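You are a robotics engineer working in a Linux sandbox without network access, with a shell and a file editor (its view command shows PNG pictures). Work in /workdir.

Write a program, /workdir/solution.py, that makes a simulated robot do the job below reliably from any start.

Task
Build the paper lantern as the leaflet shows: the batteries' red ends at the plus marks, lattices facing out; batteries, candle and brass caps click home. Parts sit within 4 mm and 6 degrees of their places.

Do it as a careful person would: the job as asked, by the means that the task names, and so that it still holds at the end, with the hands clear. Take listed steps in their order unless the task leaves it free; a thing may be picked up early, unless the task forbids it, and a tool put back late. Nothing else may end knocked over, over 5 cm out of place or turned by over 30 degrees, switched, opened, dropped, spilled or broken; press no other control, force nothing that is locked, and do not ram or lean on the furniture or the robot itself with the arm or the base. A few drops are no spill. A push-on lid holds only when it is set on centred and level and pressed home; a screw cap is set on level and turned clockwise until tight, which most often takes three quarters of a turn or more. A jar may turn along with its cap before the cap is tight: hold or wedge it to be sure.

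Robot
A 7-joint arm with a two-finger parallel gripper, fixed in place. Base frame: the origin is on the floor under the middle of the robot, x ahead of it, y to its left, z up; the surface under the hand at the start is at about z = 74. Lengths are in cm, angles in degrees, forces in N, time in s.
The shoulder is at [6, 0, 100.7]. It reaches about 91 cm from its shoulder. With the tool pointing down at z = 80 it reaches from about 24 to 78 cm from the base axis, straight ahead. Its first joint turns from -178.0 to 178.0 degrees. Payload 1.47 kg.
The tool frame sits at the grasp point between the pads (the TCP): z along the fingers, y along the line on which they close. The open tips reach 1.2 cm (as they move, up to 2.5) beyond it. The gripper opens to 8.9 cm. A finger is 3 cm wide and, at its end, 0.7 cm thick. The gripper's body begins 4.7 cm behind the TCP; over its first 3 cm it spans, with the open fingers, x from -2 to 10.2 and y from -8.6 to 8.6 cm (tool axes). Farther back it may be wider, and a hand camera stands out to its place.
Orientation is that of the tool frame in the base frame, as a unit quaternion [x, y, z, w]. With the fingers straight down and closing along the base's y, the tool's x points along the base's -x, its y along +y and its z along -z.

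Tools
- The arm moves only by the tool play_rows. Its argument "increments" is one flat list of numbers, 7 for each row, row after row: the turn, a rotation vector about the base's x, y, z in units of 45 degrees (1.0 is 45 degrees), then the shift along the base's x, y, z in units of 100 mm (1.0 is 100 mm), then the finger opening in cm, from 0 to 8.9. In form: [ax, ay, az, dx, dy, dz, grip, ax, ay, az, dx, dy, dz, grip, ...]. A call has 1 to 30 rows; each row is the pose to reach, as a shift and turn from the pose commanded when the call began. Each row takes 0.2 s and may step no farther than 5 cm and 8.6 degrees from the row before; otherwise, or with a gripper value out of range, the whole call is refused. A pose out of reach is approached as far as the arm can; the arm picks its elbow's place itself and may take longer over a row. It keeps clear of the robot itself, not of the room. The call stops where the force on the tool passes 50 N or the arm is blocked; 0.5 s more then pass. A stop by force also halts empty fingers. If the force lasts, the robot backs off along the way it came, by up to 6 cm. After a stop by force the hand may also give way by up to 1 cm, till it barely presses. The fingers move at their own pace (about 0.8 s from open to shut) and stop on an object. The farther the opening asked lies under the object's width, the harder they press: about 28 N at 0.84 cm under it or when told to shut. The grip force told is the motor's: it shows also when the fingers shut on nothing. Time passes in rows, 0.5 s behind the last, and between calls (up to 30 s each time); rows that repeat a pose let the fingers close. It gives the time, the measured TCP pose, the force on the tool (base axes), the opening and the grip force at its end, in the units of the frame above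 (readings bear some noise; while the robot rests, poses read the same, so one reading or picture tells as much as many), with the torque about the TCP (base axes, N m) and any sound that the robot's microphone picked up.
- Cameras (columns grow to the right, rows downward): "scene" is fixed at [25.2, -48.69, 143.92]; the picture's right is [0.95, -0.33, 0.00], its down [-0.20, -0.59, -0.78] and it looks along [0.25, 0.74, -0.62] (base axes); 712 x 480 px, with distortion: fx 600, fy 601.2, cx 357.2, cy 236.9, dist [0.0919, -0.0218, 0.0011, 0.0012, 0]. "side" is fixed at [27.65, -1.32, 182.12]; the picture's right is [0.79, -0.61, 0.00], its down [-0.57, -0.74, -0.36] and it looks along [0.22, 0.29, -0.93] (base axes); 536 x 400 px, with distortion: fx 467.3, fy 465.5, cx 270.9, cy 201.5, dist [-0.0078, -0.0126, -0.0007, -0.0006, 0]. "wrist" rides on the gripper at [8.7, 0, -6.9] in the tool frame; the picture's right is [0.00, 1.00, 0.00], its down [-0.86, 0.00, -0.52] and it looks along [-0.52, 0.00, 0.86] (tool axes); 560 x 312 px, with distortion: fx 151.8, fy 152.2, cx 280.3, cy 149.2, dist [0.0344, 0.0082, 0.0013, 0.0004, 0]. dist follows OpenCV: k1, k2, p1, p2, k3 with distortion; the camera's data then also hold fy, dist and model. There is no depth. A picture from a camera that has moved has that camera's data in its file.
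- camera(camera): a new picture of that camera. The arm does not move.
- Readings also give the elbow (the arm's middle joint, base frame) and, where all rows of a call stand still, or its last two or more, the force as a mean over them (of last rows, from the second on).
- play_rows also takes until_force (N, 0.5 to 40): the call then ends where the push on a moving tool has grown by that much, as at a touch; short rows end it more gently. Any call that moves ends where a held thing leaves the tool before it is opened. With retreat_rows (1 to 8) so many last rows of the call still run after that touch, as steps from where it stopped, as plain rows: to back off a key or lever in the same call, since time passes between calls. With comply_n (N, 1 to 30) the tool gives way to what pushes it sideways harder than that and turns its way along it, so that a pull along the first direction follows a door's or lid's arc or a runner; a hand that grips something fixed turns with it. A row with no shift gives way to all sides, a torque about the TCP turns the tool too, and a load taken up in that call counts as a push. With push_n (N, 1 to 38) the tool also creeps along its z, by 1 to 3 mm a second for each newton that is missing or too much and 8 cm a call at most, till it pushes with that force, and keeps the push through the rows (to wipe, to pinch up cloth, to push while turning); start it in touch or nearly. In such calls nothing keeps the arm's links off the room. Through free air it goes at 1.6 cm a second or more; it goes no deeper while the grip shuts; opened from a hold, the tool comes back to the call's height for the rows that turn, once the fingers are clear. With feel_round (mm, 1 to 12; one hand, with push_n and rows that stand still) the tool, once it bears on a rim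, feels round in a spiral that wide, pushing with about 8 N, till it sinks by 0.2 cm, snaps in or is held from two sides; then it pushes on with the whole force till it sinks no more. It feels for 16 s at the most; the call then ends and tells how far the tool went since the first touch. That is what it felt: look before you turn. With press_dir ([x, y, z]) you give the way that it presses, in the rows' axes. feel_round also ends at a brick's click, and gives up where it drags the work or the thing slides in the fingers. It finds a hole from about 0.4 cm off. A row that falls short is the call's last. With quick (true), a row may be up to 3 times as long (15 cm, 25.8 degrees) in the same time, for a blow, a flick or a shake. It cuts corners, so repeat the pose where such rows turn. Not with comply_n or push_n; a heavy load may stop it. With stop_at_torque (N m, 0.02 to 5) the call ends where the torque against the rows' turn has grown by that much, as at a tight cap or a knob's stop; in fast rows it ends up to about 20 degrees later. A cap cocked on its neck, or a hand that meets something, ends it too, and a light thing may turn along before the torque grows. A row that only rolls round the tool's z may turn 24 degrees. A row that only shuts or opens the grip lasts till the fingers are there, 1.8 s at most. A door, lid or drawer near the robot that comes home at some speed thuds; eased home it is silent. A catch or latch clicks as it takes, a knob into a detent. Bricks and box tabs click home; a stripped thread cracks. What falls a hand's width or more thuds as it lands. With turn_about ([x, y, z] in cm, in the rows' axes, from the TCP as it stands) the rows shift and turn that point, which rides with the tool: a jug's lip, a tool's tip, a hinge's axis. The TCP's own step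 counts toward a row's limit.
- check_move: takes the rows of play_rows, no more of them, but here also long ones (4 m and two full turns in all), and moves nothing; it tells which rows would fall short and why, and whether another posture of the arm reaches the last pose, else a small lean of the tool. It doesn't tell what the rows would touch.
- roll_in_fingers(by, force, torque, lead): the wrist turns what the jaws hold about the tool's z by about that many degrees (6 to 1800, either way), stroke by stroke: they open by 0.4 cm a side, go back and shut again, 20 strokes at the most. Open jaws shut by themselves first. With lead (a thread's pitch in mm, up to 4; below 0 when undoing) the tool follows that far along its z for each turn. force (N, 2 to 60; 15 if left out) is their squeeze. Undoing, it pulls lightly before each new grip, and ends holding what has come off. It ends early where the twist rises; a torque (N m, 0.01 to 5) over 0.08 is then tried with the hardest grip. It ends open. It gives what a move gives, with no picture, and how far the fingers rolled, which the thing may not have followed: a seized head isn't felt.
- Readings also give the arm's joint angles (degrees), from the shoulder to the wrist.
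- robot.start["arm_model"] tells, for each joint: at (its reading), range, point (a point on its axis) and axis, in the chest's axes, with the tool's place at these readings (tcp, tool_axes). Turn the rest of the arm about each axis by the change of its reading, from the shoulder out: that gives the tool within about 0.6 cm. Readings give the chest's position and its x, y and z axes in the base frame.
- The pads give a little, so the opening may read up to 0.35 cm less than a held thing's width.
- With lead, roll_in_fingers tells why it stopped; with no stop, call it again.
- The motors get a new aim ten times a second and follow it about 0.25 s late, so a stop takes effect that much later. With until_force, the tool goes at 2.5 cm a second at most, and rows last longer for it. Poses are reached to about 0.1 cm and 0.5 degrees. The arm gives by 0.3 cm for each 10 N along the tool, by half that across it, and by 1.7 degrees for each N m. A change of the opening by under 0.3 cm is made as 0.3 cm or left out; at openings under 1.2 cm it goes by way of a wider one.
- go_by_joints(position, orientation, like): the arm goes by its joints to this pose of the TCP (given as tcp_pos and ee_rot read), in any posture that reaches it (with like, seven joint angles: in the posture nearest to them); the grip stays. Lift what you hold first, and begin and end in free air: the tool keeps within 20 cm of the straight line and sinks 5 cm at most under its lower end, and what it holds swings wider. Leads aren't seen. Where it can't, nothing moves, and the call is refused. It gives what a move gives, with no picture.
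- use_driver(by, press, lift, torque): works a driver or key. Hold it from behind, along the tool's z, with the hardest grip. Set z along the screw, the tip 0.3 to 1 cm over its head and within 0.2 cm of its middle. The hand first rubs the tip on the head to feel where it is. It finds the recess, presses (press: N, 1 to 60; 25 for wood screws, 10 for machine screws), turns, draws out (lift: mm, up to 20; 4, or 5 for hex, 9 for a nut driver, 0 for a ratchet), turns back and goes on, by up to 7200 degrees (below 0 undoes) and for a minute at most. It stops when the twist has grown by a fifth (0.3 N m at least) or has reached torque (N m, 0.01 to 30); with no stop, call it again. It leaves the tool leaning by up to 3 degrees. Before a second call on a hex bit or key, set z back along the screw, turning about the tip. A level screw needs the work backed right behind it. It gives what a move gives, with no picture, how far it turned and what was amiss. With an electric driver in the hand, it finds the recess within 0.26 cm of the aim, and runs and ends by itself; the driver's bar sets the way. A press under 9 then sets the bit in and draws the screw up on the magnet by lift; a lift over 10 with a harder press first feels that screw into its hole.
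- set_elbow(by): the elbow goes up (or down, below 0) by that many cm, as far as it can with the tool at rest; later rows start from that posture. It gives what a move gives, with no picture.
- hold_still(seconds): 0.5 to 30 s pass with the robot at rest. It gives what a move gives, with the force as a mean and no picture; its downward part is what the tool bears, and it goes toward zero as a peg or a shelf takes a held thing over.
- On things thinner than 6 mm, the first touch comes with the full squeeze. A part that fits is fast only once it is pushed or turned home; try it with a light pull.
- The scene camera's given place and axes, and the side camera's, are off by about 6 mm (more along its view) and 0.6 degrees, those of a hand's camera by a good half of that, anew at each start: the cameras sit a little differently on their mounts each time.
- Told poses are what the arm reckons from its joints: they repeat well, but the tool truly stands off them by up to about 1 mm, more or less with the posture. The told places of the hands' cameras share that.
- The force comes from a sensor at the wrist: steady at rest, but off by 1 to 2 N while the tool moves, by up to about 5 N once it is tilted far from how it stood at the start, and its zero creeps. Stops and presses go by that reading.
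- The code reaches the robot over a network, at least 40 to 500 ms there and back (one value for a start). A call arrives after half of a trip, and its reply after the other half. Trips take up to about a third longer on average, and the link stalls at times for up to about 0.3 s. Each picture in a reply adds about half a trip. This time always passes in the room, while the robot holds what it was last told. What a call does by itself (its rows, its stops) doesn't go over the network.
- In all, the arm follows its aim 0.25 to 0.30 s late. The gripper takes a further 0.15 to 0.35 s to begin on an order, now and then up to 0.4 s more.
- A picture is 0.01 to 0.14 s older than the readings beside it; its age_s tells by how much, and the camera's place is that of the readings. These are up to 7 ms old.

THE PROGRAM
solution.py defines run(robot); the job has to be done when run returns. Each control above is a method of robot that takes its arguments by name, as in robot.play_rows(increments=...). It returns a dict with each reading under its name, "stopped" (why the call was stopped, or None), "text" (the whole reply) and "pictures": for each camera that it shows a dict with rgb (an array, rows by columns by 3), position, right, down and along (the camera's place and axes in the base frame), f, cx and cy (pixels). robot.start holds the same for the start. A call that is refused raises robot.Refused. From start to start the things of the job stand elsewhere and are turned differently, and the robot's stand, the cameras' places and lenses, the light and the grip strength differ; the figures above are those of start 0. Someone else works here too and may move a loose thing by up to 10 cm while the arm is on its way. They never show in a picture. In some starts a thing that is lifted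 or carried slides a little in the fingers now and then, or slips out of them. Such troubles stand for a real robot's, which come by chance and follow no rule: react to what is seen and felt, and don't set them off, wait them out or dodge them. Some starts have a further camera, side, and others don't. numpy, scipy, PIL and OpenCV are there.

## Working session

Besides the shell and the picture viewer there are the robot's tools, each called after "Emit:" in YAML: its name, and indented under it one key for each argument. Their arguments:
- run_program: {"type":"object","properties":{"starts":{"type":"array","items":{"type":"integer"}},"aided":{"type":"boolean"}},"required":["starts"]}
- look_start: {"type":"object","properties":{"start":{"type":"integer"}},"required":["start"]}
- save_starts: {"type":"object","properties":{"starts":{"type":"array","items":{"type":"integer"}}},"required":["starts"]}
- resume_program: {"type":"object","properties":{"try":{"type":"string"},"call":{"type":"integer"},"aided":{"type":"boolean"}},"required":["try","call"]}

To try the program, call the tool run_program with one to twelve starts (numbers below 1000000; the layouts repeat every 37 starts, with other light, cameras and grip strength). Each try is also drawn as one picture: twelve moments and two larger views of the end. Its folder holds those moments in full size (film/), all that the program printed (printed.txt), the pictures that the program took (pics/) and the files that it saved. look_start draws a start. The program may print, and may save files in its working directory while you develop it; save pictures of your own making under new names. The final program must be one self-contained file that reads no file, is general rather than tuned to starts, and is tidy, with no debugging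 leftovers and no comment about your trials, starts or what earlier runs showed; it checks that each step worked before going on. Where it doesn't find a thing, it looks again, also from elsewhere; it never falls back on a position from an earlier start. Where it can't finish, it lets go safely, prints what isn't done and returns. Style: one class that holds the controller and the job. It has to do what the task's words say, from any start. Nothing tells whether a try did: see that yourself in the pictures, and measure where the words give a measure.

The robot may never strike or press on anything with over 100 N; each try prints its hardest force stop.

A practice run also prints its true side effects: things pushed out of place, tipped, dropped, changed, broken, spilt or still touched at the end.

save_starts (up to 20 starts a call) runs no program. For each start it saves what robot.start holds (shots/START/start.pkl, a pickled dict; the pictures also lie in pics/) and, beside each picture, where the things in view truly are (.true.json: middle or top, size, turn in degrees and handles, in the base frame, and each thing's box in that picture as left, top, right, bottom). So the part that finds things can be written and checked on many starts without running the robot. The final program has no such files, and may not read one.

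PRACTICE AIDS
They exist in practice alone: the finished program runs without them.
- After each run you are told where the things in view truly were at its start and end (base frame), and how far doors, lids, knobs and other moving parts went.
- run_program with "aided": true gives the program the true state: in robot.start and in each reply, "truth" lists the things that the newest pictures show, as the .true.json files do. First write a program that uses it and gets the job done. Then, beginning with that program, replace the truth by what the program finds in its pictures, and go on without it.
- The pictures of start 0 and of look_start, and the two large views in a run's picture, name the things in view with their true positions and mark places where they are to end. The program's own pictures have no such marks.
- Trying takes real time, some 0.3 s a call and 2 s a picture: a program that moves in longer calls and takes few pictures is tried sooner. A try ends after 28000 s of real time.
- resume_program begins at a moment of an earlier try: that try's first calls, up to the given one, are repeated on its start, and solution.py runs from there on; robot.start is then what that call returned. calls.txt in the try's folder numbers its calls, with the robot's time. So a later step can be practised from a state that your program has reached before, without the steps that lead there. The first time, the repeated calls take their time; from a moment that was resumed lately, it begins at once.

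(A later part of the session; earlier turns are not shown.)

```bash
cd /workdir && sed -n 431,840p src/m_builder.py
```

```text
    def pick(self, item, plan):
        """Takes a thing as planned and lifts it; tells whether the plan still fitted it."""
        planned = item.pose @ plan.grasp
        self.travel(standoff(item, planned), plan.opening)
        if not self.relocate(item, item.views + [self.snap()]):
            item.lost = True
            self.inspect(item)
            return False
        tool = item.pose @ plan.grasp
        distance, angle = apart(planned, tool)
        if distance > 0.6 or angle > 7:
            return False
        before, close = standoff(item, tool), tool @ shift(z=-0.6)
        self.line(before)
        self.play(straight_leg(before, close, 0.4) + straight_leg(close, tool, 0.15), until_force=5)
        if apart(self.tool, tool)[0] > 0.25:
            self.line(before)
            raise RuntimeError(f"the fingers met something at a {item.model.name}")
        self.set_fingers(plan.manner.thinnest - 0.9)
        if not plan.manner.thinnest - 0.3 < self.opening < plan.manner.width + (0.3 if plan.manner.cost else 0.11):
            self.set_fingers(plan.opening)
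            self.line(before)
            raise RuntimeError(f"the fingers did not get hold of a {item.model.name}")
        grip = straightened(inverse(self.tool) @ item.pose, plan.manner)
        self.held = SimpleNamespace(item=item, grip=grip, taken=grip, manner=plan.manner, origin=item.pose,
                                    width=min(self.opening, plan.manner.thinnest), shaky=False)
        item.haunts, item.carrier, item.views = [(item.pose, item.carrier)], None, []
        self.rise(lift_of(item) + 1.5, 0.8)
        self.check_hold()
        seen = self.measure_hold(self.snap())
        if self.held.shaky or seen.score < 0.4 and seen.colour < 0.1:
            self.held.grip = grip
            self.put_back()
            raise RuntimeError(f"a {item.model.name} was badly held")
        return True

    def let_go(self, rise):
        """Opens the fingers a little and draws them up."""
        held, self.held = self.held, None
        held.item.pose = self.tool @ held.grip
        self.set_fingers(held.manner.width + RELEASE)
        self.rise(rise, 1.2)

    def lower(self, goal, force=4.0, step=0.1):
        """Goes slowly to a pose or to a touch before it; gives the height that is left."""
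        self.line(goal, step, until_force=force)
        self.check_hold()
        return self.tool[2, 3] - goal[2, 3]

    def touch_down(self, place):
        """Lowers the held thing until it bears on something, with the tool at about this pose."""
        self.travel(moved(place, HOVER * Z))
        if self.lower(moved(place, 0.7 * Z), 4, 0.5) > 0.3:
            self.rise(0.5)
        self.lower(moved(place, -1.0 * Z), 3, 0.08)

    def square_up(self, stand):
        """Lets the held panel settle on its lower edge between loosened fingers, and takes it anew, upright."""
        held = self.held
        held.manner, panel = FROM_TOP, self.tool @ held.grip
        panel = flat(*panel[:2, 3], stand[2, 3], bearing(panel[:3, 0]))
        upright = panel @ shift(z=held.manner.anchor[2]) @ turn(X if held.grip[0, 0] > 0 else Y, 180)
        self.set_fingers(held.manner.width + RELEASE)
        self.play(straight_leg(self.aim, upright, 0.4, 3), until_force=6)
        self.set_fingers(held.manner.width - 0.9)
        panel = inverse(self.tool) @ panel
        self.rise(HOVER, 0.8)
        self.check_hold()
        view, spread = self.snap(), (0.3, 0.01, 0.03, 0.2, 0.2, 0.3)
        result = max((fit(held.item.model, view.tool @ panel @ shift(x), [view], spread, (), (4, 3, 2, 1.5, 1.5))
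                      for x in np.arange(-1.5, 1.6, 0.25)), key=lambda other: other.score)
        self.note("squared", judged(result, [view], ()), vec(inverse(view.tool @ panel) @ result.pose))  #DEV
        held.grip = held.taken = straightened(inverse(view.tool) @ result.pose, held.manner)
        held.origin, held.width, held.shaky = stand, self.opening, False

    def set_aside(self, plan):
        """Puts the held thing on a free place; a panel, which can't stand alone, is only taken anew there."""
        item, corners = self.held.item, self.held.item.model.corners

        def place():
            T = plan.goal @ inverse(self.held.grip)
            if np.ptp(apply(plan.goal, corners)[:, 2]) < 13:
                T = pose(plan.place[:3, :3], (plan.place @ inverse(self.held.grip @ plan.grasp))[:3, 3])
            ground, lowest = (apply(at, corners)[:, 2].min() for at in (plan.goal, T @ self.held.grip))
            return moved(T, (ground - lowest) * Z)

        self.travel(moved(place(), HOVER * Z))
        self.measure_hold(self.snap())
        self.touch_down(place())
        item.moves, item.examined, item.haunts = item.moves + 1, False, [(plan.goal, None)]
        if item.model in PANELS:
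            return self.square_up(plan.goal)
        self.let_go(HOVER + 2)
        item.pose = plan.goal

    def put_back(self):
        """Lets the held thing go where it was taken."""
        if self.held:
            self.touch_down(self.held.origin @ inverse(self.held.grip))
            self.let_go(HOVER + 2)

    # ------------------------------------------------------------ mounting

    def enter(self, seat_tool, seat):
        """Feels round a seat until the held part dips into it; gives the tool's pose at the seat."""
        depth, first = min(0.7, seat.entry - 0.05), 2 * seat.tries % 7
        for offset in SEARCH_PATTERN[first:] + SEARCH_PATTERN[:first]:
            T = moved(seat_tool, (*offset, 0))
            if self.lower(moved(T, (seat.entry + 0.35) * Z), 5, 0.5) > 0.3:
                break
            left = self.lower(moved(T, (seat.entry - depth) * Z))
            self.note("probe", None, np.round(offset, 2), round(left, 2), vec(self.tool @ inverse(self.aim))[3:], (self.tool - self.aim)[:3, 3], self.force)  #DEV
            if left < depth - (0.35 if seat.entry > 1 else 0.05):
                return T
            self.line(moved(T, (seat.entry + 0.35) * Z))
        raise RuntimeError(f"a {seat.model.name} did not go into its seat")

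    def enter_grooves(self, panel):
        """Dips one lower corner of the held panel into its groove, then the other; gives the tool's pose at the seat.

        The panel then weaves on its way down, so that a post which it has only pushed aside falls back over it.
        """
        side = np.sign(self.held.grip[0, 0])
        corner, to_tool = shift(side * 5.45), inverse(self.held.grip)

        def at(height, along, lean, first, second):
            slant = turn(Z, np.degrees(side * (first - second) / 10.9)) @ turn(Y, side * lean)
            return panel @ shift(side * along, first, 12 + height) @ corner @ slant @ inverse(corner) @ to_tool

        for first in ACROSS:
            if self.lower(at(0.35, -0.12, 4.5, first, 0), 4, 0.5) > 0.3:
                raise RuntimeError("a panel met something over its grooves")
            left = self.lower(at(-0.5, -0.12, 4.5, first, 0), 3, 0.08)
            self.note("corner A", None, first, round(left, 2), apply(inverse(panel) @ self.tool @ self.held.grip, [(side * 5.45, 0, 0), (-side * 5.45, 0, 0)]).ravel(), self.force, self.reply["ft_torque"])  #DEV
            if left < 0.2:
                break
            self.line(at(0.35, -0.12, 4.5, first, 0))
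        else:
            raise RuntimeError("a panel did not go into its first groove")
        for second, along in zip(ACROSS, itertools.cycle((0.15, 0.25, 0.25))):
            self.line(at(-0.5, along, 4.5, first, second))
            self.play(straight_leg(self.aim, at(-0.55, along, 0, first, second), 1, 0.45), until_force=3)
            corners = apply(inverse(panel) @ self.tool @ self.held.grip, [(side * 5.45, 0, 0), (-side * 5.45, 0, 0)])
            self.note("corner B", None, second, corners.ravel(), self.force, self.reply["ft_torque"], bool(self.reply["stopped"]))  #DEV
            if corners[1, 2] < 11.7:
                weave = [(0.3 * np.sin(a), -0.7 - a / 3.5) for a in np.linspace(0, 4 * np.pi, 17)]
                self.play([at(height, 0, 0, across, across) for across, height in weave], until_force=6)
                return panel @ to_tool
            self.line(at(-0.5, along, 4.5, first, second))
        raise RuntimeError("a panel did not go into its second groove")

    def work_in(self, T, seat):
        """Lowers the held part to its seat, with small circles where it may hang on an edge; gives the height left."""
        least, most = WORKING.get(seat.key[0], (0, 4))
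        x, y = self.plinth.pose[:3, 0], self.plinth.pose[:3, 1] * (seat.model is not BATTERY)
        for count, radius in enumerate((0.2, 0.3, 0.45, 0.6, None)):
            left = self.lower(moved(T, -0.3 * Z), 4) - 0.3
            self.note("lowered", None, round(left, 2), self.force)  #DEV
            if count == most or count >= least and left < 0.2:
                return left
            centre = moved(T, (left - 0.15) * Z)
            circles = [moved(centre, radius * (np.cos(a) * x + np.sin(a) * y)) for a in np.linspace(0, 4 * np.pi, 13)]
            self.play(circles + [centre])

    def interlock(self, T):
        """Sways the held rail on its pins under a light push until its notches take; gives the height left.

        The posts lean along with it, so the circles have to be wide before one rail slides on the other.
        """
        for count, radius in enumerate((*SWAYS, None)):
            left = self.lower(moved(T, -0.4 * Z), 4) - 0.4
            self.note("lowered", None, round(left, 2), self.force)  #DEV
            if 0.12 < left < 0.5:
                left = self.lower(moved(T, -0.8 * Z), 10, 0.15) - 0.8
                self.note("lowered", None, f"H{left:.2f}", self.force)  #DEV
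            if left < 0.18 or radius is None:
                return left
            centre, angles = moved(T, (left - 0.25) * Z), (-1) ** count * np.linspace(0, 2.4 * np.pi, 30)
            radii = radius * np.minimum(1, np.minimum(np.arange(30), np.arange(30)[::-1]) / 3)
            circles = np.c_[radii * np.cos(angles), radii * np.sin(angles), np.zeros(30)]
            self.play([moved(centre, self.plinth.pose[:3, :3] @ offset) for offset in circles])
            self.note("swayed", None, radius, round(self.tool[2, 3] - T[2, 3], 2), self.force, self.reply["ft_torque"])  #DEV

    def sits(self, item, seat, views):
        """Whether the views show a part in its seat, ready to be pressed home if it has to click."""
        self.measure_plinth(views)
        model, others = item.model, self.screens(item)
        T = moved(self.plinth.pose @ seat.pose, DETENT * (model.name in PRESSING) * Z)
        guesses = ((0, 0, 0), (0.6, 0, 0), (0.3, 0.4, 0), (0.3, -0.4, 0), (0.4, 0, 9), (0.4, 0, -9))
        results = [fit_level(model, moved(T, up * Z) @ turn(Y, np.degrees(slant / model.radius)) @ turn(X, roll), views,
                             (0.2, 0.2, 0.15, 2, 2, 2), others, (4, 3, 2, 1.5, 1.5)) for up, slant, roll in guesses]
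        benefit = 0.18 if model.name in PRESSING else 0.05
        result = max(results, key=lambda other: other.score + benefit * (other is results[0]))
        self.note("check", result, round(misfit(model, result.pose, T), 2), apply(result.pose, model.middle) - apply(T, model.middle), np.round([r.score for r in results], 2))  #DEV
        item.pose = result.pose
        return result.score > 0.3 and result.colour > 0.25 and misfit(model, result.pose, T) < SEATED

    def press_home(self, item, seat):
        """Presses a part down with the finger tips until it clicks."""
        top, opening = PRESSING[item.model.name]
        point, room = (self.plinth.pose @ seat.pose)[:3, 3] + top * Z, room_of(self.others(item))
        poses = [hand_pose(point + tip_reach(opening) * Z, bearing(self.plinth.pose[:3, 0]) + k * 90) for k in range(4)]
        T = min(poses, key=lambda T: strain(T) + apart(T, self.aim)[1] / 100
                + 9 * (gap(T, hand_load(opening), room) < LEAST_GAP))
        self.travel(moved(T, 3 * Z), opening)
        for _ in range(3):
            self.line(moved(T, 1.2 * Z))
            self.lower(moved(T, -0.2 * Z), 5, 0.15)
            touch = self.aim
            while item is not self.latched and self.force[2] < 39 and self.tool[2, 3] > T[2, 3] - 0.9:
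                deeper = np.clip((42 - self.force[2]) / 30, 0.12, 0.3)
                if not self.line(moved(self.aim, np.r_[GIVE * self.force[:2], -deeper]), 0.2):
                    break
            self.note("pressed", None, item is self.latched, round(self.tool[2, 3] - T[2, 3], 2), self.force, self.opening)  #DEV
            self.play(straight_leg(self.aim, touch, 0.4) + straight_leg(touch, moved(T, 3 * Z), 1.5))
            if item is self.latched:
                return
        raise RuntimeError(f"a {item.model.name} did not click home")

    def hover(self, plan):
        """Brings the held part over its seat, by what the camera shows of both; gives the fit of the part."""
        def wanted():
            return moved(self.plinth.pose @ plan.goal @ inverse(self.held.grip), plan.rise * Z)

        for _ in range(4):
            self.travel(wanted())
            view = self.snap()
            seen = self.measure_hold(view)
            if not self.measure_plinth([view]):
                self.find_plinth()
                raise RuntimeError("the plinth was not where it had been")
            distance, angle = apart(self.aim, wanted())
            if distance < 0.5 and angle < 3:
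                break
        return seen

    def insert(self, goal, seat):
        """Works the held part into its seat."""
        model = seat.model
        T = self.enter_grooves(goal) if model in PANELS else self.enter(goal @ inverse(self.held.grip), seat)
        if self.tool[2, 3] > T[2, 3] + 1.7:
            self.lower(moved(T, 0.8 * Z), 5, 0.3)
        left = self.interlock(T) if model is RAIL else self.work_in(T, seat)
        if left > 0.8:
            raise RuntimeError(f"a {model.name} stuck on its way down")

    def secure(self, item, seat):
        """Notes a part that sits in its seat as built, after pressing it home if it has to click."""
        if item.model.name in PRESSING and item is not self.latched:
            self.press_home(item, seat)
        item.pose, item.carrier, seat.part = self.plinth.pose @ seat.pose, self.plinth, item

    def mount(self, plan):
        """Carries the held part to its seat and puts it in."""
        item, seat = self.held.item, plan.seat
        item.haunts.insert(0, (self.plinth.pose @ seat.pose, None))
        well_seen = self.hover(plan).score > 0.55
        if self.held.shaky or item.model in PANELS and self.has_slid(3 if well_seen else 0.6):
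            raise RuntimeError(f"a {item.model.name} has slid in the fingers")
        goal = self.plinth.pose @ plan.goal
        try:
            self.insert(goal, seat)
        except RuntimeError:
            self.rise(max(1, goal[2, 3] + plan.rise - (self.aim @ self.held.grip)[2, 3]) if self.held else 4, 1.0)
            self.check_hold()
            raise
        finally:
            seat.tries += 1
        self.let_go(7)
        if not (self.sits(item, seat, [self.snap()])
                or self.sits(item, seat, self.look_round(middle_of(item), 18 + item.model.radius))):
            self.inspect(item)
            measured = item.pose
            if not self.sits(item, seat, item.views):
                item.pose = measured
                raise RuntimeError(f"a {item.model.name} does not sit in its place")
        self.secure(item, seat)

    # ------------------------------------------------------------ the job

    def plan_for(self, item, seats):
        plans = (best_plan(item, seats, self.plinth, self.things, self.table, self.held, slack) for slack in (0, 0.15))
        return next(filter(None, plans), None)

    def deliver(self, plan, seats):
        """Takes the held part where the plan says; after a mishap it tries anew, then sets the part down."""
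        item = self.held.item
        for attempt in range(9):
            try:
                if plan.seat:
                    self.mount(plan)
                else:
                    self.set_aside(plan)
                take_anew = False
            except RuntimeError:
                self.note("MISHAP", None, __import__("sys").exc_info()[1])  #DEV
                if not self.held:
                    raise
                item.shunned += [plan.place] * (not self.has_slid())
                patience = 0 if item.model in PANELS else 3 if item.model is POST else 1
                take_anew = attempt > patience or self.held.shaky or item.model in PANELS and self.has_slid()
            plan = self.held and (take_anew and self.plan_for(item, []) or self.plan_for(item, seats))
            if not plan:
                break
            self.note("replan", None, plan.seat and plan.seat.key, f"cost {plan.cost:.1f} tilt {tilt_of(plan.place):.0f}", plan.place[:3, 3])  #DEV
        self.put_back()

    def choose(self, seats):
        """The loose part to take next for some seats; one that lies on the plinth comes first."""
        model = seats[0].model

        def rank(item):
            in_the_way = np.abs(apply(inverse(self.plinth.pose), middle_of(item))[:2]).max() < 8
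            distance = reach_to(middle_of(item))
            return item.failures - 3 * in_the_way, -distance if model in PANELS else distance

        for _ in range(3):
            loose = [item for item in self.things if item.model is model and item.carrier is not self.plinth]
            if model is RAIL:
                for item in loose:
                    if not item.examined:
                        with contextlib.suppress(RuntimeError):
                            self.inspect(item)
                loose = sorted(loose, key=lambda item: -item.pose[2, 2] * seats[0].pose[2, 2])[:len(seats)]
            if loose:
                return min(loose, key=rank)
            self.search_table(model)
        raise RuntimeError(f"no {model.name} was found")

    def fetch(self, item, seats):
        """One attempt at putting a part into one of the seats, or at making it ready for that."""
        item.failures += 1
        self.working_on = item
        self.inspect(item)
        for seat in seats:
            if item.failures % 3 and misfit(item.model, item.pose, self.plinth.pose @ seat.pose) < SEATED:
                return self.secure(item, seat)
        for _ in range(3):
            plan = self.plan_for(item, seats)
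            if plan is None and has_fallen(item):
                item.pose = item.pose @ UPENDED
                plan = self.plan_for(item, seats)
            if plan is None:
                return self.make_room(item, seats)
            self.note("plan", None, item.model.name, plan.seat and plan.seat.key, f"cost {plan.cost:.1f} open {plan.opening:.1f} gap {plan.gap:.2f} tilt {tilt_of(item.pose @ plan.grasp):.0f}/{tilt_of(plan.place):.0f}", vec(plan.grasp))  #DEV
            tool = item.pose @ plan.grasp
            try:
                taken = self.pick(item, plan)
            except RuntimeError:
                item.shunned.append(tool)
                raise
            if taken:
                item.failures = 0
                scooped = item.model in PANELS and plan.manner.cost
                return self.deliver(scooped and self.plan_for(item, []) or plan, seats)

    def make_room(self, item, seats):
        """Sets aside a neighbour that keeps the hand from a part."""
        def distance(other):
            return np.linalg.norm(middle_of(other) - middle_of(item))

        near = [other for other in self.others(item)
                if other.carrier is not self.plinth and not is_large(other.model) and other.model not in PANELS
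                and distance(other) < 9 + other.model.radius + item.model.radius]
        for other in sorted(near, key=distance) if seats else ():
            if best_plan(item, seats, self.plinth, self.others(other), self.table):
                self.note("MAKING ROOM", None, item.model.name, other.model.name)  #DEV
                return self.fetch(other, [])
        raise RuntimeError(f"there is no way to take a {item.model.name}")

    def build(self):
        if self.plinth is None:  #DEV
            self.survey()  #DEDENT
        for name, seats in self.steps:
            for _ in range(5 * len(seats) + 6):
                free = [seat for seat in seats if seat.part is None]
                if free:
                    self.checkpoint(name)  #DEV
                    item = self.choose(free)
                    try:
                        self.fetch(item, free)
                    except RuntimeError:
                        self.note("TROUBLE", None, __import__("sys").exc_info()[1])  #DEV
                        if self.held or item.failures > 7:
                            raise
            if any(seat.part is None for seat in seats):
                raise RuntimeError(f"the {name} are not all in place")

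    def withdraw(self):
        """Takes the hand up and away, empty."""
        if self.held:
            self.let_go(2)
        self.follow_route(raised(self.place_about_axis(), 110))

    def run(self):
        for task in (self.build, self.put_back, self.withdraw):
            try:
                task()
            except (RuntimeError, self.robot.Refused) as trouble:
                print("Stopped:", trouble)
        missing = [name for name, seats in self.steps if any(seat.part is None for seat in seats)]
        print("Not done: " + ", ".join(missing) if missing else "The lantern is built.")


def run(robot):
    LanternBuilder(robot).run()
```

```bash
cd /workdir && sed -n 262,273p src/b_model.py; sed -n 1,50p src/d_find.py; cat dev/lib.py dev/hook.py dev/ed.py; cat dev/t55.py
```

```text
# A panel is the same either way up.
UPENDED = shift(z=11.8) @ turn(Y, 180)
# How far a part is lifted straight up to be clear of its holder.
LIFT = {"post": 2.8}
# From what lean a part that is let go falls back onto its base.
RIGHTS_ITSELF = {"cap": 24, "candle": 16, "rail": 12, "battery": 16}
# The axis that points up when a part is set aside; None lays it on its side.
RESTS = {"battery": [None], "candle": [Z, None], "cap": [Z, None], "post": [Z, None], "rail": [Z, -Z, X, -X]}
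# For parts that click: the height at which the fingers press, and their opening.
PRESSING = {"battery": (0.7, 0), "candle": (4.25, 1.8), "cap": (1.8, 0)}
# The least and the most rounds of working a part into its seat.
WORKING = {"batteries": (1, 1), "candle": (0, 0), "brass caps": (0, 0)}


# ---------------------------------------------------------------- finding things

# Cells per cm in the maps of the table.
MAP_SCALE = 3
# How far a pose may be off, along and about three axes, in the different kinds of fit.
ROUGH, LOOSE, RESTING = (0.7, 0.7, 0.4, 10, 10, 15), (0.4, 0.4, 0.3, 5, 5, 6), (0.4, 0.4, 0.02, 0.4, 0.4, 6)
FLAT, IN_RACK = (2, 2, 0.05, 0.2, 0.2, 5), (0.3, 0.3, 0.04, 1.5, 1.5, 2)
NUMBERS = itertools.count()


def thing(model, T, carrier=None):
    """Something on the table; one that sits in a carrier (a mat or the plinth) moves with it."""
    return SimpleNamespace(number=next(NUMBERS), model=model, pose=T, carrier=carrier,
                           lost=False, examined=False, views=[], haunts=[], shunned=[], failures=0, moves=0)


def middle_of(item):
    return apply(item.pose, item.model.middle)


def is_mat(item):
    return item.model.name in RACKED


def twin_near(model, T, reference):
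    """The pose among those that look the same which is nearest to the reference."""
    R = T[:3, :3].T @ reference[:3, :3]
    roll = np.degrees(np.arctan2(R[1, 0] - R[0, 1], R[0, 0] + R[1, 1]))
    step = 360 / model.twins
    return T @ turn(Z, roll if model.twins == ROUND else step * round(roll / step))


def misfit(model, A, B):
    """How far any corner of a model is from one pose to the other."""
    return np.linalg.norm(apply(twin_near(model, A, B), model.corners) - apply(B, model.corners), axis=1).max()


def is_large(model):
    return model.radius > 11


def on_table(model, T):
    """A large thing's pose, made level and put down on the table."""
    return flat(*T[:2, 3], TABLE - model.corners[:, 2].min(), bearing(T[:3, 0]))


def overlap(a, b):
    """Whether two things take up the same room."""
import sys,glob,pickle; sys.path.insert(0,'/workdir')
for _f in sorted(glob.glob('/workdir/src/*.py'))+['/workdir/dev/hook.py']: exec(compile(open(_f).read(),_f,'exec'))
from tl import save,up,tile,load,truth
np.set_printoptions(precision=2,suppress=True,linewidth=170)
def oldlog(run):
    out=[]
    for p in pickle.load(open(f'/workdir/runs/{run}/log.pkl','rb')):
        w=p['f']<200
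        v=make_view(p,pose(p['R'],p['p']),p['g']); v.name=p['name']; v.wrist=w; v.truth=p.get('truth'); out.append(v)
    return out
def rundir(r): return sorted(glob.glob(f'/workdir/runs/{r}*'),key=len)[0]
def fits(r):
    out={}; f=open(rundir(r)+'/fits.pkl','rb')
    while True:
        try: d=pickle.load(f)
        except EOFError: return out
        out[d['k']]=d
def ck(r,n):
    b=ck0(r,n)
    for t in b.things: t.__dict__.setdefault("shunned",[]); t.__dict__.setdefault("haunts",[]); t.__dict__.setdefault("examined",True)
    return b
def ck0(r,n):
    b=LanternBuilder.__new__(LanternBuilder); b.__dict__.update(_U(open(f'{rundir(r)}/ck_{n}.pkl','rb')).load()); b.note=lambda *a:None; b.__dict__.setdefault('casts',[np.array([.18,.23])]); return b
def world(d): 
    out=[thing(_NAMED[n],T) for n,T,lost in d['things'] if not lost]
    return out
def draw(view,items,k=4,others=(),pad=14,box=None,gam=.8):
    pts=[]
    for m,T in items:
        sh=visible_edges(view,m,T,others); pts.append(project(view,apply(T,m.points[sh])))
    P=np.vstack(pts) if pts else np.zeros((0,2))
    if box is None:
        Q=P if len(P) else project(view,apply(items[0][1],items[0][0].corners))
        lo=np.clip(Q.min(0)-pad,0,view.size-20).astype(int);hi=np.clip(Q.max(0)+pad,lo+20,view.size).astype(int)
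    else: lo,hi=np.array(box[:2]),np.array(box[2:])
    if k>20: k=k/max(hi-lo)
    im=up((255*(view.smooth[lo[1]:hi[1],lo[0]:hi[0]].clip(0,255)/255)**gam).astype(np.uint8),k)
    for u in P: cv2.circle(im,tuple(np.round(((u-lo+.5)*k-.5)*16).astype(int)),13,(0,255,255),-1,cv2.LINE_AA,4)
    return im
def plane(v,T,r1,r2,k,grid=1.):
    "picture of the xy plane of T"
    a,b=np.meshgrid(np.arange(r1[0],r1[1],1/k),np.arange(r2[1],r2[0],-1/k))
    m=project(v,apply(T,np.dstack([a,b,0*a]))).astype(np.float32)
    im=cv2.remap(v.smooth,m,None,cv2.INTER_CUBIC).clip(0,255);im=(255*(im/255)**.7).astype(np.uint8)
    for x in np.arange(np.ceil(r1[0]/grid),r1[1]/grid)*grid:
        for y in np.arange(np.ceil(r2[0]/grid),r2[1]/grid)*grid: cv2.circle(im,(int(round((x-r1[0])*k)),int(round((r2[1]-y)*k))),2 if x%1==0 and y%1==0 else 1,(0,255,255) if x and y else (255,0,255),-1)
    return im
def rayd(v,uv):
    K=np.array([[v.focal[0],0,v.centre[0]],[0,v.focal[1],v.centre[1]],[0,0,1]])
    n=cv2.undistortPointsIter(np.array(uv,float).reshape(-1,1,2),K,v.dist,None,None,(3,50,1e-9))[:,0]
    return unit(np.c_[n,np.ones(len(n))]@camera_of(v)[:3,:3].T)
def onz(v,uv,z):
    d=rayd(v,uv);c=camera_of(v)[:3,3];return c+d*((z-c[2])/d[:,2:])
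def picview(run,n,b,opening=0.5):
    path=f'{rundir(run)}/pics/{n:03d}_wrist'; p=_pic(path); v=make_view(p,np.eye(4),opening,np.median(getattr(b,'casts',[[.18,.23]]),0)); v.tool=v.told@inverse(b.camera); v.fix=b.fix; v.path=path; return v


# ================================================================ DEV ONLY
import pickle as _pk, time as _tm, os as _os, json as _js, traceback as _tb, io as _io
np.set_printoptions(precision=2, suppress=True, linewidth=220)
def vec(T): return np.r_[T[:3,3],np.degrees(Rotation.from_matrix(T[:3,:3]).as_rotvec())]
_NAMED = {m.name: m for m, _ in STOCK}
_NAMED.update({f'{n}#{k}': w for n, ws in WAYS.items() for k, w in enumerate(ws)})
_TRUE = {'battery': 'lantern battery', 'post': 'grooved post', 'rail': 'top rail', 'roof': 'lantern roof', 'plinth': 'lantern plinth', 'lantern': 'lantern plinth', 'cream panel': 'cream lattice panel', 'red panel': 'red lattice panel'}
_IDS = {id(v): k for k, v in _NAMED.items()}
def _pic(path):
    p = _js.load(open(path + '.json')); p['rgb'] = cv2.imread(path + '.png')[..., ::-1].copy(); return p
def _view(meta):
    if '/pics/' in meta['path']:
        import glob; want = meta['tool'][:3, 3] + meta['tool'][:3, :3] @ CAMERA_PLACE
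        meta['path'] = min(glob.glob(_os.path.dirname(meta['path']) + '/*wrist.json'), key=lambda f: np.linalg.norm(_js.load(open(f))['position'] - want))[:-5]
    v = make_view(_pic(meta['path']), meta['tool'], meta['opening'], meta.get('cast', np.array([.18, .23]))); v.cast = meta.get('cast', np.array([.18, .23])); v.fix = meta['fix']; v.path = meta['path']; return v
def _meta(v): return dict(path=v.path, tool=v.tool, opening=v.opening, fix=v.fix, cast=v.cast)
class _P(_pk.Pickler):
    def persistent_id(s, o):
        if id(o) in _IDS: return _IDS[id(o)]
        if isinstance(o, SimpleNamespace) and hasattr(o, 'smooth'): return _pk.dumps(_meta(o)).hex()
class _U(_pk.Unpickler):
    cache = {}
    def persistent_load(s, k):
        if k in _NAMED: return _NAMED[k]
        if k not in s.cache: s.cache[k] = _view(_pk.loads(bytes.fromhex(k)))
        return s.cache[k]
class _Robot:
    def __init__(s, r, n=0): s.r = r; s.n = n; s.start = r.start; s.Refused = r.Refused; s.f = open('calls.log', 'w', buffering=1); s.truth = []; s.tf = open('truth.log', 'w', buffering=1)
    def __getattr__(s, name):
        def call(**kw):
            d = getattr(s.r, name)(**kw); s.n += 1
            if name == 'camera' and d.get('truth') is not None:
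                s.truth = d['truth']['things'] if isinstance(d['truth'], dict) else d['truth']
                print(s.n, _js.dumps([[t['name'], t.get('centre'), t.get('yaw'), t.get('tilt')] for t in s.truth]), file=s.tf)
            inc = kw.get('increments'); o = {k: v for k, v in kw.items() if k != 'increments'}
            extra = [l for l in d['text'].split('\n') if l.split(':')[0] not in ('time', 'tcp_pos', 'ee_rot', 'ft_force', 'ft_torque', 'grip_width', 'finger_force', 'joint angles', 'elbow', 'chest position', 'chest axes', "joints allow a turn about the tool's z of")]
            print(s.n, d.get('time'), name, f'{len(inc)//7}r g{inc[-1]:.1f}' if inc else '', o or '', d.get('tcp_pos'), 'F', d.get('ft_force'), 'T', d.get('ft_torque'), 'w', d.get('grip_width'), d.get('finger_force'), np.round(d.get('joint angles', [])).astype(int).tolist(), ' | '.join(extra)[:260] if name != 'camera' else '', file=s.f)
            return d
        return call
class _Dev(LanternBuilder):
    def seen(s, v, picture):
        if True:
            v.cast = np.median(s.casts, 0)
            _os.makedirs('mine', exist_ok=True); v.path = f'{_os.getcwd()}/mine/{s.robot.n:03d}_wrist'; p = dict(picture)
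            cv2.imwrite(v.path + '.png', np.asarray(p.pop('rgb'))[..., 2::-1]); _js.dump({k: np.asarray(x).tolist() for k, x in p.items()}, open(v.path + '.json', 'w'))
    def note(s, tag, r, *rest):
        head = f'{s.robot.n} {s.reply["time"]:.0f}s {tag}'
        if r is not None:
            s.k += 1; head += f' #{s.k} {r.model.name} s{r.score:.2f} c{r.colour:.2f} n{r.seen:.0f} at{apply(r.pose, r.model.middle)}'
            name = _TRUE.get(r.model.name); mid = apply(r.pose, (r.model.corners.min(0) + r.model.corners.max(0)) / 2 if r.model is POST else r.model.middle)
            near = min([t for t in s.robot.truth if t['name'] == name], key=lambda t: np.linalg.norm(mid - t['centre']), default=None)
            if near:
                e = mid - near['centre']; lw = r.pose[:3, 2 if r.model is BATTERY else 0]
                head += f' err{e} yaw{(bearing(lw) - near["yaw"] + 45) % 90 - 45:.0f} t{near["tilt"]}'
            _pk.dump(dict(k=s.k, n=s.robot.n, tag=tag, model=r.model.name, pose=r.pose, views=[_meta(v) for v in r.views], things=[(t.model.name, t.pose, t.lost) for t in s.things]), s.fits); s.fits.flush()
        print(head, *rest, file=s.log)
        if tag.isupper() and s.shown < 6: s.shown += 1; print(head[:60], *rest[:1])
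    def checkpoint(s, name):
        with open(f'ck_{s.robot.n}.pkl', 'wb') as f: _P(f).dump({k: v for k, v in s.__dict__.items() if k not in ('robot', 'log', 'fits', 'reply', 'base', 'shown')})
        s.note('--- ' + name, None, f'cpu {_tm.process_time():.0f}')
        if name == CONFIG.get('stop'): raise SystemExit
        if CONFIG.get('collect'):
            out = []
            for t in sorted([t for t in s.things if t.carrier is None and not is_large(t.model)], key=lambda t: bearing(middle_of(t) - SHOULDER)):
                vs = []
                try:
                    for k in range(3): vs.append(s.look_at(middle_of(t), 15 + t.model.radius / 2, earlier=vs))
                except RuntimeError as e: s.note('TROUBLE', None, e)
                out.append((t, vs))
            with open('collect.pkl', 'wb') as f: _P(f).dump((s.things, s.table, out))
            raise SystemExit
class _Drop(_Dev):
    "practice: lets panels fall on their way"
    def mount(s, plan):
        item = s.held.item
        if getattr(item, 'drops', 0):
            item.drops -= 1; item.haunts.insert(0, (s.plinth.pose @ plan.seat.pose, None))
            goal = moved(s.plinth.pose @ plan.goal @ inverse(s.held.grip), plan.rise * Z)
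            rows = route(s.place_about_axis(), to_polar(goal), s.load(), room_of(s.others()))
            ok = [k for k, T in enumerate(rows) if np.linalg.norm((T - s.plinth.pose)[:2, 3]) > 11] or [0]
            far = [k for k in ok if np.linalg.norm((rows[k] - s.tool)[:2, 3]) > 3]
            k = int(s.rng.choice(far if far and s.rng.random() < .8 else ok)); s.play(rows[:k + 1]); s.set_fingers(3); s.note('dropping', None, k, len(rows), s.tool[:3, 3])
            s.reply['text'] += 'left the tool'; s.check_hold()
        return _Dev.mount(s, plan)
    def build(s):
        if s.plinth is None: s.survey()
        s.rng = np.random.default_rng(int(abs(s.plinth.pose[0, 3]) * 1000)); steps = s.steps
        s.steps = steps[2:3]; _Dev.build(s); s.steps = steps
        for name, seats in steps[3:5]:
            for item in sorted([t for t in s.things if t.model is seats[0].model], key=lambda t: -reach_to(middle_of(t))):
                item.__dict__.setdefault('drops', 1 + (s.rng.random() < .4))
                while item.carrier is not s.plinth and item.failures < 4:
                    s.checkpoint(name)
                    try: s.fetch(item, [seat for seat in seats if seat.part is None])
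                    except RuntimeError as e:
                        s.note('trouble', None, e)
                        if s.held: raise
                        if 'no way to take' in str(e) or 'not found' in str(e): item.failures += 1
                s.note('result', None, name, item.carrier is s.plinth)
class _DropAny(_Dev):
    "practice: lets parts other than panels fall on their way"
    def mount(s, plan):
        item = s.held.item
        if not hasattr(s, 'rng'): s.rng = np.random.default_rng(int(abs(s.plinth.pose[0, 3]) * 1000))
        if s.rng.random() < dict(battery=.25, candle=.4, post=.2, rail=.25, cap=.15, roof=.6).get(item.model.name, 0) * (getattr(item, 'drops', 0) < 1):
            item.drops = 1; item.haunts.insert(0, (s.plinth.pose @ plan.seat.pose, None))
            goal = moved(s.plinth.pose @ plan.goal @ inverse(s.held.grip), plan.rise * Z)
            rows = route(s.place_about_axis(), to_polar(goal), s.load(), room_of(s.others()))
            k = int(s.rng.integers(len(rows) - 1)); s.play(rows[:k + 1]); s.set_fingers(s.opening + 1.5); s.note('dropping', None, item.model.name, k, len(rows), s.tool[:3, 3], round(np.linalg.norm((s.tool - s.plinth.pose)[:2, 3])))
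            s.reply['text'] += 'left the tool'; s.shown = 9; s.check_hold()
        return _Dev.mount(s, plan)
def run(robot):
    global NUMBERS
    n = 0
    if CONFIG.get('resume'): n = CONFIG['resume'][1]
    b = {1: _Drop, 2: _DropAny}.get(int(CONFIG.get('drop', 0)), _Dev)(_Robot(robot, n)); b.k = b.shown = 0; b.base = n; b.log = open('log.txt', 'w', buffering=1); b.fits = open('fits.pkl', 'wb')
    if n:
        b.__dict__.update(_U(open(f'/workdir/runs/{CONFIG["resume"][0]}/ck_{n}.pkl', 'rb')).load()); NUMBERS = itertools.count(1000 + n * 10)
    try: b.run(); b.note('END', None, f'cpu {_tm.process_time():.0f}')
    except SystemExit: pass
    except Exception: print(_tb.format_exc()[-900:]); print(_tb.format_exc(), file=b.log)
def sub(f,a,b,n=1):
    f='/workdir/'+(f if '/' in f else 'src/'+f+('' if f.endswith('.py') else '.py')); s=open(f).read(); assert a in s,(f,a[:80]); open(f,'w').write(s.replace(a,b,n))
def between(f,a,b,new):
    f='/workdir/'+(f if '/' in f else 'src/'+f+('' if f.endswith('.py') else '.py')); s=open(f).read(); i=s.index(a); j=s.index(b,i) if b else len(s); open(f,'w').write(s[:i]+new+s[j:])
"views + paper masks after a practice drop"
exec(open('/workdir/dev/t16.py').read())
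import json,os
def drops(batch,only=()):
  for d in sorted(glob.glob(f'/workdir/runs/{batch}_*')):
    run=d.split('/')[-1]; T=[(int(l.split(' ',1)[0]),json.loads(l.split(' ',1)[1])) for l in open(d+'/truth.log')]
    L=open(d+'/log.txt').read().split('\n'); s=run.split('start')[1]
    for i,l in enumerate(L):
        if ' dropping ' not in l: continue
        n=int(l.split()[0]); name=[x for x in L[:i] if ' plan ' in x][-1].split()[3]
        if only and f'{s}:{n}' not in only: continue
        before={tuple(x[1]) for m,t in T if m<n for x in t if name in x[0]}
        new=[x[1:] for m,t in T if n<m<n+40 for x in t if name in x[0] and tuple(x[1]) not in before]
        if not new or not os.path.exists(f'{d}/ck_{n}.pkl'): continue
        b=ck(run,n); item=[t for t in b.things if t.lost and t.model.name.startswith(name)][-1]
        views=[]
        for m,t in T:
            if n<m<n+16:
                p=_pic(f'{d}/mine/{m:03d}_wrist'); v=make_view(p,np.eye(4),3,np.median(b.casts,0)); v.tool=v.told@inverse(b.camera); v.fix=b.fix; views.append(v)
        if views: yield f'{s}:{n}',b,item,views[:5],new[0]
if sys.argv[0].endswith('t55.py'):
  ims=[]
  for tag,b,item,views,new in drops(sys.argv[1],sys.argv[2:]):
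    for v in views[:3]:
        c=project(v,np.array([new[0]]))[0]; lo=np.clip(c-(60,60),0,(440,192)).astype(int); sl=np.s_[lo[1]:lo[1]+120,lo[0]:lo[0]+120]
        a=up(v.smooth[sl].clip(0,255).astype(np.uint8),2); cv2.putText(a,tag,(3,16),0,.55,(255,255,255),2)
        ims+=[a,up(np.dstack([v.materials['timber'][sl],v.materials[item.model.face[0][0]][sl],v.materials['wood'][sl]]),2)]
  save('t1',tile(ims,6))
```

```bash
cd /workdir && cat src/c_fit.py | sed -n 60,216p
```

```text
def camera_of(view):
    return view.told @ view.fix


def to_pixels(view, local):
    """Pixels of points given in the camera's frame; points out of sight go far outside."""
    depth = np.maximum(local[..., 2], 1e-3)
    x, y = local[..., 0] / depth, local[..., 1] / depth
    k1, k2, p1, p2, k3 = view.dist
    r2 = x * x + y * y
    limit = 1.5 * ((view.size / 2 / view.focal) ** 2).sum()
    near = np.minimum(r2, limit)
    gain = 1 + near * (k1 + near * (k2 + near * k3))
    inside = r2 < limit
    u = x * gain + inside * (2 * p1 * x * y + p2 * (r2 + 2 * x * x))
    v = y * gain + inside * (p1 * (r2 + 2 * y * y) + 2 * p2 * x * y)
    return np.clip(np.stack([u, v], -1) * view.focal + view.centre, -3000, 3000)


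def project(view, points):
    return to_pixels(view, apply(inverse(camera_of(view)), points))


def in_frame(view, pixels, margin=2):
    return ((pixels > margin) & (pixels < view.size - 1 - margin)).all(-1)


def sample(image, pixels):
    grid = np.ascontiguousarray(pixels, np.float32)
    table = grid.reshape(-1, grid.shape[-2], 2)
    values = cv2.remap(image, table, None, cv2.INTER_LINEAR, borderMode=cv2.BORDER_REPLICATE)
    return values.reshape(grid.shape[:-1] + image.shape[2:])


def hidden_from(eye, points, screens):
    """Which points lie behind any of the screens, given as (solids, pose)."""
    hidden = np.zeros(len(points), bool)
    ends = points + 0.25 * unit(eye - points)
    for solids, T in screens:
        back = inverse(T)
        hidden |= blocked(solids, apply(back, eye), apply(back, ends), 0.06)
    return hidden


def screens_for(view, model, T, others):
    """The hand and those of the other things that may stand between the camera and a model."""
    eye = camera_of(view)[:3, 3]
    to = apply(T, model.middle) - eye
    screens = [(hand_solids(view.opening), view.tool)]
    for other in others:
        at = apply(other.pose, other.model.middle) - eye
        share = np.clip(at @ to / (to @ to), 0, 1)
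        if np.linalg.norm(at - share * to) < other.model.radius + model.radius:
            screens.append((other.model.solids, other.pose))
    return screens


def visible_edges(view, model, T, others=()):
    """The numbers of the model's edge points that the view should show."""
    camera = camera_of(view)[:3, 3]
    eye = apply(inverse(T), camera)
    look = unit(eye - model.points)
    f1, f2 = (look * model.n1).sum(1), (look * model.n2).sum(1)
    shown = np.flatnonzero((f1 * f2 < 0) | (model.sharp & (f1 > 0.08) & (f2 > 0.08)))
    shown = shown[in_frame(view, project(view, apply(T, model.points[shown])), 4)]
    if len(shown):
        shown = shown[~blocked(model.solids, eye, model.points[shown] + 0.05 * look[shown], -0.01)]
        shown = shown[~hidden_from(camera, apply(T, model.points[shown]), screens_for(view, model, T, others))]
    return shown


CONTRAST = np.array([[0.3, 0.5, 0.2], [0.9, -0.9, 0], [0.3, 0.4, -0.7]], np.float32).T


def edge_search(view, pixels, along, reach):
    """Offsets across each expected edge to the likeliest real edge, and that edge's strength."""
    across = along[:, ::-1] * (1, -1)
    offsets = np.arange(-np.ceil(reach) - 1, np.ceil(reach) + 1.01, 0.5)
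    line = pixels[:, None] + offsets[None, :, None] * across[:, None]
    profile = sum(sample(view.smooth, line + k * along[:, None]) for k in (-1, 0, 1)) / 3
    profile = 6 * profile / np.sqrt(profile.mean(1, keepdims=True) + 15) @ CONTRAST
    slope = np.linalg.norm(profile[:, 2:] - profile[:, :-2], axis=2)
    before, at, after = slope[:, :-2], slope[:, 1:-1], slope[:, 2:]
    offsets = offsets[2:-2]
    merit = ((at >= before) & (at > after)) * at / (at + 4) * np.exp(-0.5 * (offsets / (0.7 * reach)) ** 2)
    rows, best = np.arange(len(pixels)), merit.argmax(1)
    before, at, after = before[rows, best], at[rows, best], after[rows, best]
    fine = 0.25 * (before - after) / np.minimum(before - 2 * at + after, -1e-6)
    return offsets[best] + np.clip(fine, -0.25, 0.25), np.where(merit[rows, best] > 0, at, 0), across


def edge_terms(view, model, T, shown, pivot, reach):
    """Per edge point: its miss in pixels, its length, its clearness and how part and camera move it."""
    to_camera = inverse(camera_of(view))
    world = apply(T, model.points[shown])
    local = apply(to_camera, world)
    around = to_pixels(view, local[:, None] + 0.01 * np.eye(4, 3))
    pixels, lens = around[:, 3], (around[:, :3] - around[:, 3:]) / 0.01
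    step = np.einsum("nji,nj->ni", lens, model.steps[shown] @ (to_camera @ T)[:3, :3].T)
    miss, strength, across = edge_search(view, pixels, unit(step), reach)
    pull = np.einsum("ni,nji->nj", across, lens)
    own = pull @ (to_camera @ pivot)[:3, :3]
    slopes = np.c_[own, np.radians(np.cross(apply(inverse(pivot), world), own)),
                   -pull, -np.radians(np.cross(local, pull))]
    return miss, np.minimum(np.linalg.norm(step, axis=1), 5), strength ** 2 / (strength ** 2 + 9), slopes


def fit(model, T, views, spread, others=(), reaches=(6, 4, 3, 2, 1.5, 1.5), pivot=None, camera_spread=None):
    """Moves a model until its edges lie on those in the views.

    spread says how far the pose may be off along and about the axes of the pivot.
    With camera_spread, the correction of the views' common camera is found too.
    """
    free = 6 if camera_spread is None else 12
    prior = np.diag(1 / np.r_[spread, camera_spread if free == 12 else []] ** 2)
    pivot = T if pivot is None else pivot
    on_pivot, total, chosen = inverse(pivot) @ T, np.zeros(free), None
    for count, reach in enumerate(reaches):
        if count % 3 == 0:
            chosen = [(view, visible_edges(view, model, T, others)) for view in views]
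            chosen = [(view, shown) for view, shown in chosen if len(shown)]
        if not chosen:
            return SimpleNamespace(model=model, pose=T, score=0.0, seen=0.0)
        miss, length, clear, J = map(np.concatenate, zip(
            *(edge_terms(view, model, T, shown, pivot, reach) for view, shown in chosen)))
        J, change = J[:, :free], np.zeros(free)
        for _ in range(4):
            weight = length * clear / (1 + ((miss - J @ change) / (0.3 * reach)) ** 2) ** 2 / reach ** 2
            normal = J.T @ (weight[:, None] * J) + prior
            change = np.linalg.solve(normal, J.T @ (weight * miss) - prior @ total)
        total += change
        pivot = pivot @ nudge(change[:6])
        T = pivot @ on_pivot
        if free == 12:
            fix = views[0].fix @ nudge(change[6:])
            for view in views:
                view.fix = fix
    agree = clear * np.exp(-0.5 * ((miss - J @ change) / 0.6) ** 2)
    return SimpleNamespace(model=model, pose=T, score=(length * agree).sum() / length.sum(), seen=length.sum())


def colour_match(model, T, views, others=()):
    """How well the views show the model's colours at this pose, from 0 to 1."""
    colours = model.face if model in PANELS and abs(T[2, 2]) < 0.95 else model.colours
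    points = apply(T, np.vstack([group for _, group in colours]))
    owner = np.repeat(np.arange(len(colours)), [len(group) for _, group in colours])
    total, weight = np.full(len(colours), 0.004), np.full(len(colours), 0.01)
    for view in views:
        eye, pixels = camera_of(view)[:3, 3], project(view, points)
        shown = in_frame(view, pixels) & ~hidden_from(eye, points, screens_for(view, model, T, others))
        trust = shown * (20 / np.linalg.norm(points - eye, axis=1)) ** 2
        for k, (material, _) in enumerate(colours):
            total[k] += trust[owner == k] @ sample(view.materials[material], pixels[owner == k]) / 255
            weight[k] += trust[owner == k].sum()
    return (total / weight).mean()
```

```bash
cd /workdir && sed -i "s/L=open(d+'\/log.txt').read().split('\\\\n')/L=[x for x in open(d+'\/log.txt').read().split('\\\\n') if x[:1].isdigit()]/" dev/drops2.py && python dev/drops2.py 037 2>&1 | cut -c1-210
```

```text
40 565 roof toPl 23 [[[31.9, 31.7, 76.8], -21.0, 4]] OK 27 0 []
41 139 candle toPl 0 [] .. 0 []
41 218 post toPl 9 [[[48.2, -8.8, 77.8], 60.0, 90]] FAIL 8 ['a post was not found again']
42 162 post toPl 16 [[[51.3, -27.9, 82.9], -48.0, 0]] .. 1 ['a post was not found again']
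42 224 post toPl 25 [[[50.0, -19.3, 87.8], 93.0, 0]] OK 23 0 []
43 162 post toPl 10 [[[48.1, -4.9, 82.1], 173.0, 0]] .. 1 ['a post was not found again']
43 223 post toPl 11 [[[49.1, 3.6, 77.0], 171.0, 104]] OK 55 0 []
43 310 post toPl 38 [[[46.0, -34.1, 76.7], -7.0, 82]] OK 87 0 []
43 844 rail toPl 6 [[[41.4, 2.6, 89.4], -32.0, 0]] OK 36 0 []
43 893 rail toPl 23 [[[43.7, -23.5, 75.8], -58.0, 90]] OK 53 0 []
43 1084 roof toPl 4 [[[38.1, -0.4, 92.5], -132.0, 15]] FAIL 8 ['a roof was not found again']
44 131 candle toPl 12 [] OK 66 0 []
44 412 rail toPl 6 [[[48.3, 41.2, 89.2], 107.0, 0]] FAIL 8 ['a rail could not be made o', 'there is no way to take a ']
45 116 candle toPl 13 [] OK 48 0 []
45 493 cap toPl 39 [] OK 23 0 []
45 566 cap toPl 30 [] OK 27 0 []
45 641 roof toPl 0 [[[40.7, -11.5, 91.7], -168.0, 0]] FAIL 0 []
46 178 post toPl 24 [[[47.6, 17.3, 76.4], 96.0, 85]] OK 86 0 []
46 420 rail toPl 26 [[[40.0, 27.1, 94.8], 128.0, 1]] OK 25 0 []
46 458 rail toPl 26 [[[39.1, 18.7, 94.2], 39.0, 180]] OK 28 0 []
46 634 cap toPl 14 [] OK 27 0 []
47 154 candle toPl 0 [] .. 0 []
47 428 rail toPl 10 [[[51.1, -11.3, 82.8], -99.0, 68]] FAIL 8 ['a rail could not be made o', 'a rail was not found again']
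48 39 battery toPl 23 [[[31.6, 10.2, 74.7], -179.0, 164]] OK 44 0 []
48 476 rail toPl 6 [[[54.5, 8.5, 89.7], -46.0, 167]] FAIL 8 ['a rail was not found again', 'there is no way to take a ']
49 118 candle toPl 29 [] OK 43 0 []
49 244 post toPl 25 [[[62.9, 24.3, 82.9], -25.0, 0]] FAIL 8 ['a post was not found again']
50 86 battery toPl 13 [[[30.9, 38.6, 74.7], -37.0, 22]] OK 29 0 []
50 573 roof toPl 31 [[[43.1, 41.0, 95.3], -147.0, 1]] OK 23 0 []
51 75 battery toPl 10 [[[51.8, -1.4, 77.5], -149.0, 155]] OK 30 0 []
51 126 candle toPl 39 [] OK 48 0 []
51 431 rail toPl 3 [[[50.8, 3.5, 90.6], -34.0, 180]] FAIL 8 ['a rail could not be made o', 'a rail was not found again']
```

```bash
cd /workdir && for s in 41 42 49; do echo == $s; grep -A14 ' dropping post' runs/037_start$s/log.txt | cut -c1-170 | tail -n 16; done
```

```text
== 41
218 416s dropping post 19 22 [39.71 -8.44 95.02] 9
218 416s MISHAP a post slipped out of the fingers
218 416s TROUBLE a post slipped out of the fingers
218 416s --- posts cpu 49
222 420s haunt #73 post s0.13 c0.29 n806 at[40.   -7.98 81.9 ] err[-8.22  0.82  5.27] yaw32 t90 0.48
269 503s TROUBLE a post was not found again
269 503s --- posts cpu 78
273 515s haunt #74 post s0.17 c0.32 n592 at[39.96 -9.6  81.9 ] err[-8.24 -0.81  5.28] yaw17 t90 1.5
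294 560s resync 0.13 0.3
305 579s resync 0.17 0.4
315 589s TROUBLE a post was not found again
315 589s --- posts cpu 108
319 602s haunt #75 post s0.13 c0.22 n1019 at[41.04 -8.58 81.9 ] err[-7.17  0.21  5.27] yaw32 t90 1.18
324 617s resync 0.14 0.4
341 647s resync 0.15 0.2
== 42
222 414s hold #56 post s0.64 c1.00 n254 at[ 51.16 -37.27  86.22] err[-0.04  0.03 -0.01] yaw0 t0 [-0.1  -0.01  0.48] | alt 0.63 n254 [-0.07 -0.03  0.42] 2.0
224 418s dropping post 3 36 [ 51.19 -37.34 106.55] 25
224 418s MISHAP a post slipped out of the fingers
224 418s TROUBLE a post slipped out of the fingers
224 418s --- posts cpu 67
229 424s haunt #57 post s0.73 c1.00 n672 at[ 51.19 -37.32  81.89] err[-0.01 -0.03  0.06] yaw-1 t0 0.06
231 426s refit #58 post s0.74 c0.98 n369 at[ 51.13 -37.29  81.88] err[-0.07  0.01  0.06] yaw-1 t0 0.74 [-0.06  0.03 -0.  ] [-0.12  0.25 -0.26]
231 426s plan post ('posts', 0) cost 1.3 open 3.8 gap 0.60 tilt 0/0 [  0.    0.   10.5 180.   -0.    0. ]
233 429s refit #59 post s0.74 c0.98 n593 at[ 51.19 -37.34  81.89] err[-0.01 -0.04  0.07] yaw-1 t0 0.77 [ 0.06 -0.05  0.01] [-0.29 -0.21  0.19]
238 439s hold #60 post s0.58 c1.00 n253 at[ 51.13 -37.27  86.29] err[-0.07  0.03  0.06] yaw0 t0 [-0.05 -0.01 -0.3 ] | alt 0.59 n253 [ 0.   -0.05 -0.56] 2.0
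241 448s hold #61 post s0.63 c1.00 n254 at[ 49.87 -19.32  86.68] err[-0.13 -0.03  0.05] yaw-0 t0 [-0.01  0.01  0.66] | alt 0.64 n252 [-0.06  0.05  0.84] 2.0
241 448s plinth #62 plinth s0.72 c0.84 n1223 at[ 43.66 -13.7   75.98] err[-0.14 -0.   -0.02] yaw-0 t0 1 [-0.05 -0.05  0.  ] 0.0
243 454s probe [0 0] 0.0 [-0.09 -0.08 -0.04] [0.02 0.03 0.  ] [ 0.9  0.5 -0.5]
244 457s lowered 0.0 [1.4 0.2 0.2]
247 461s plinth #63 plinth s0.74 c0.84 n1091 at[ 43.68 -13.72  75.97] err[-0.12 -0.02 -0.03] yaw-0 t0 1 [ 0.02 -0.02 -0.  ] 0.0
247 461s check #64 post s0.78 c1.00 n220 at[ 49.99 -19.44  81.88] err[-0.1  -0.03  0.06] yaw-0 t0 0.06 [ 0.01 -0.04 -0.02] [0.78 0.59 0.74 0.6  0.2  0.3 ]
== 49
244 453s dropping post 3 13 [62.81 24.42 91.75] 25
244 453s MISHAP a post slipped out of the fingers
244 453s TROUBLE a post slipped out of the fingers
244 453s --- posts cpu 56
245 455s resync 0.14 0.3
259 486s resync 0.14 0.3
293 534s TROUBLE a post was not found again
293 534s --- posts cpu 81
335 613s TROUBLE a post was not found again
335 613s --- posts cpu 105
384 700s TROUBLE a post was not found again
384 700s --- posts cpu 130
426 782s TROUBLE a post was not found again
426 782s --- posts cpu 157
467 861s TROUBLE a post was not found again
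```

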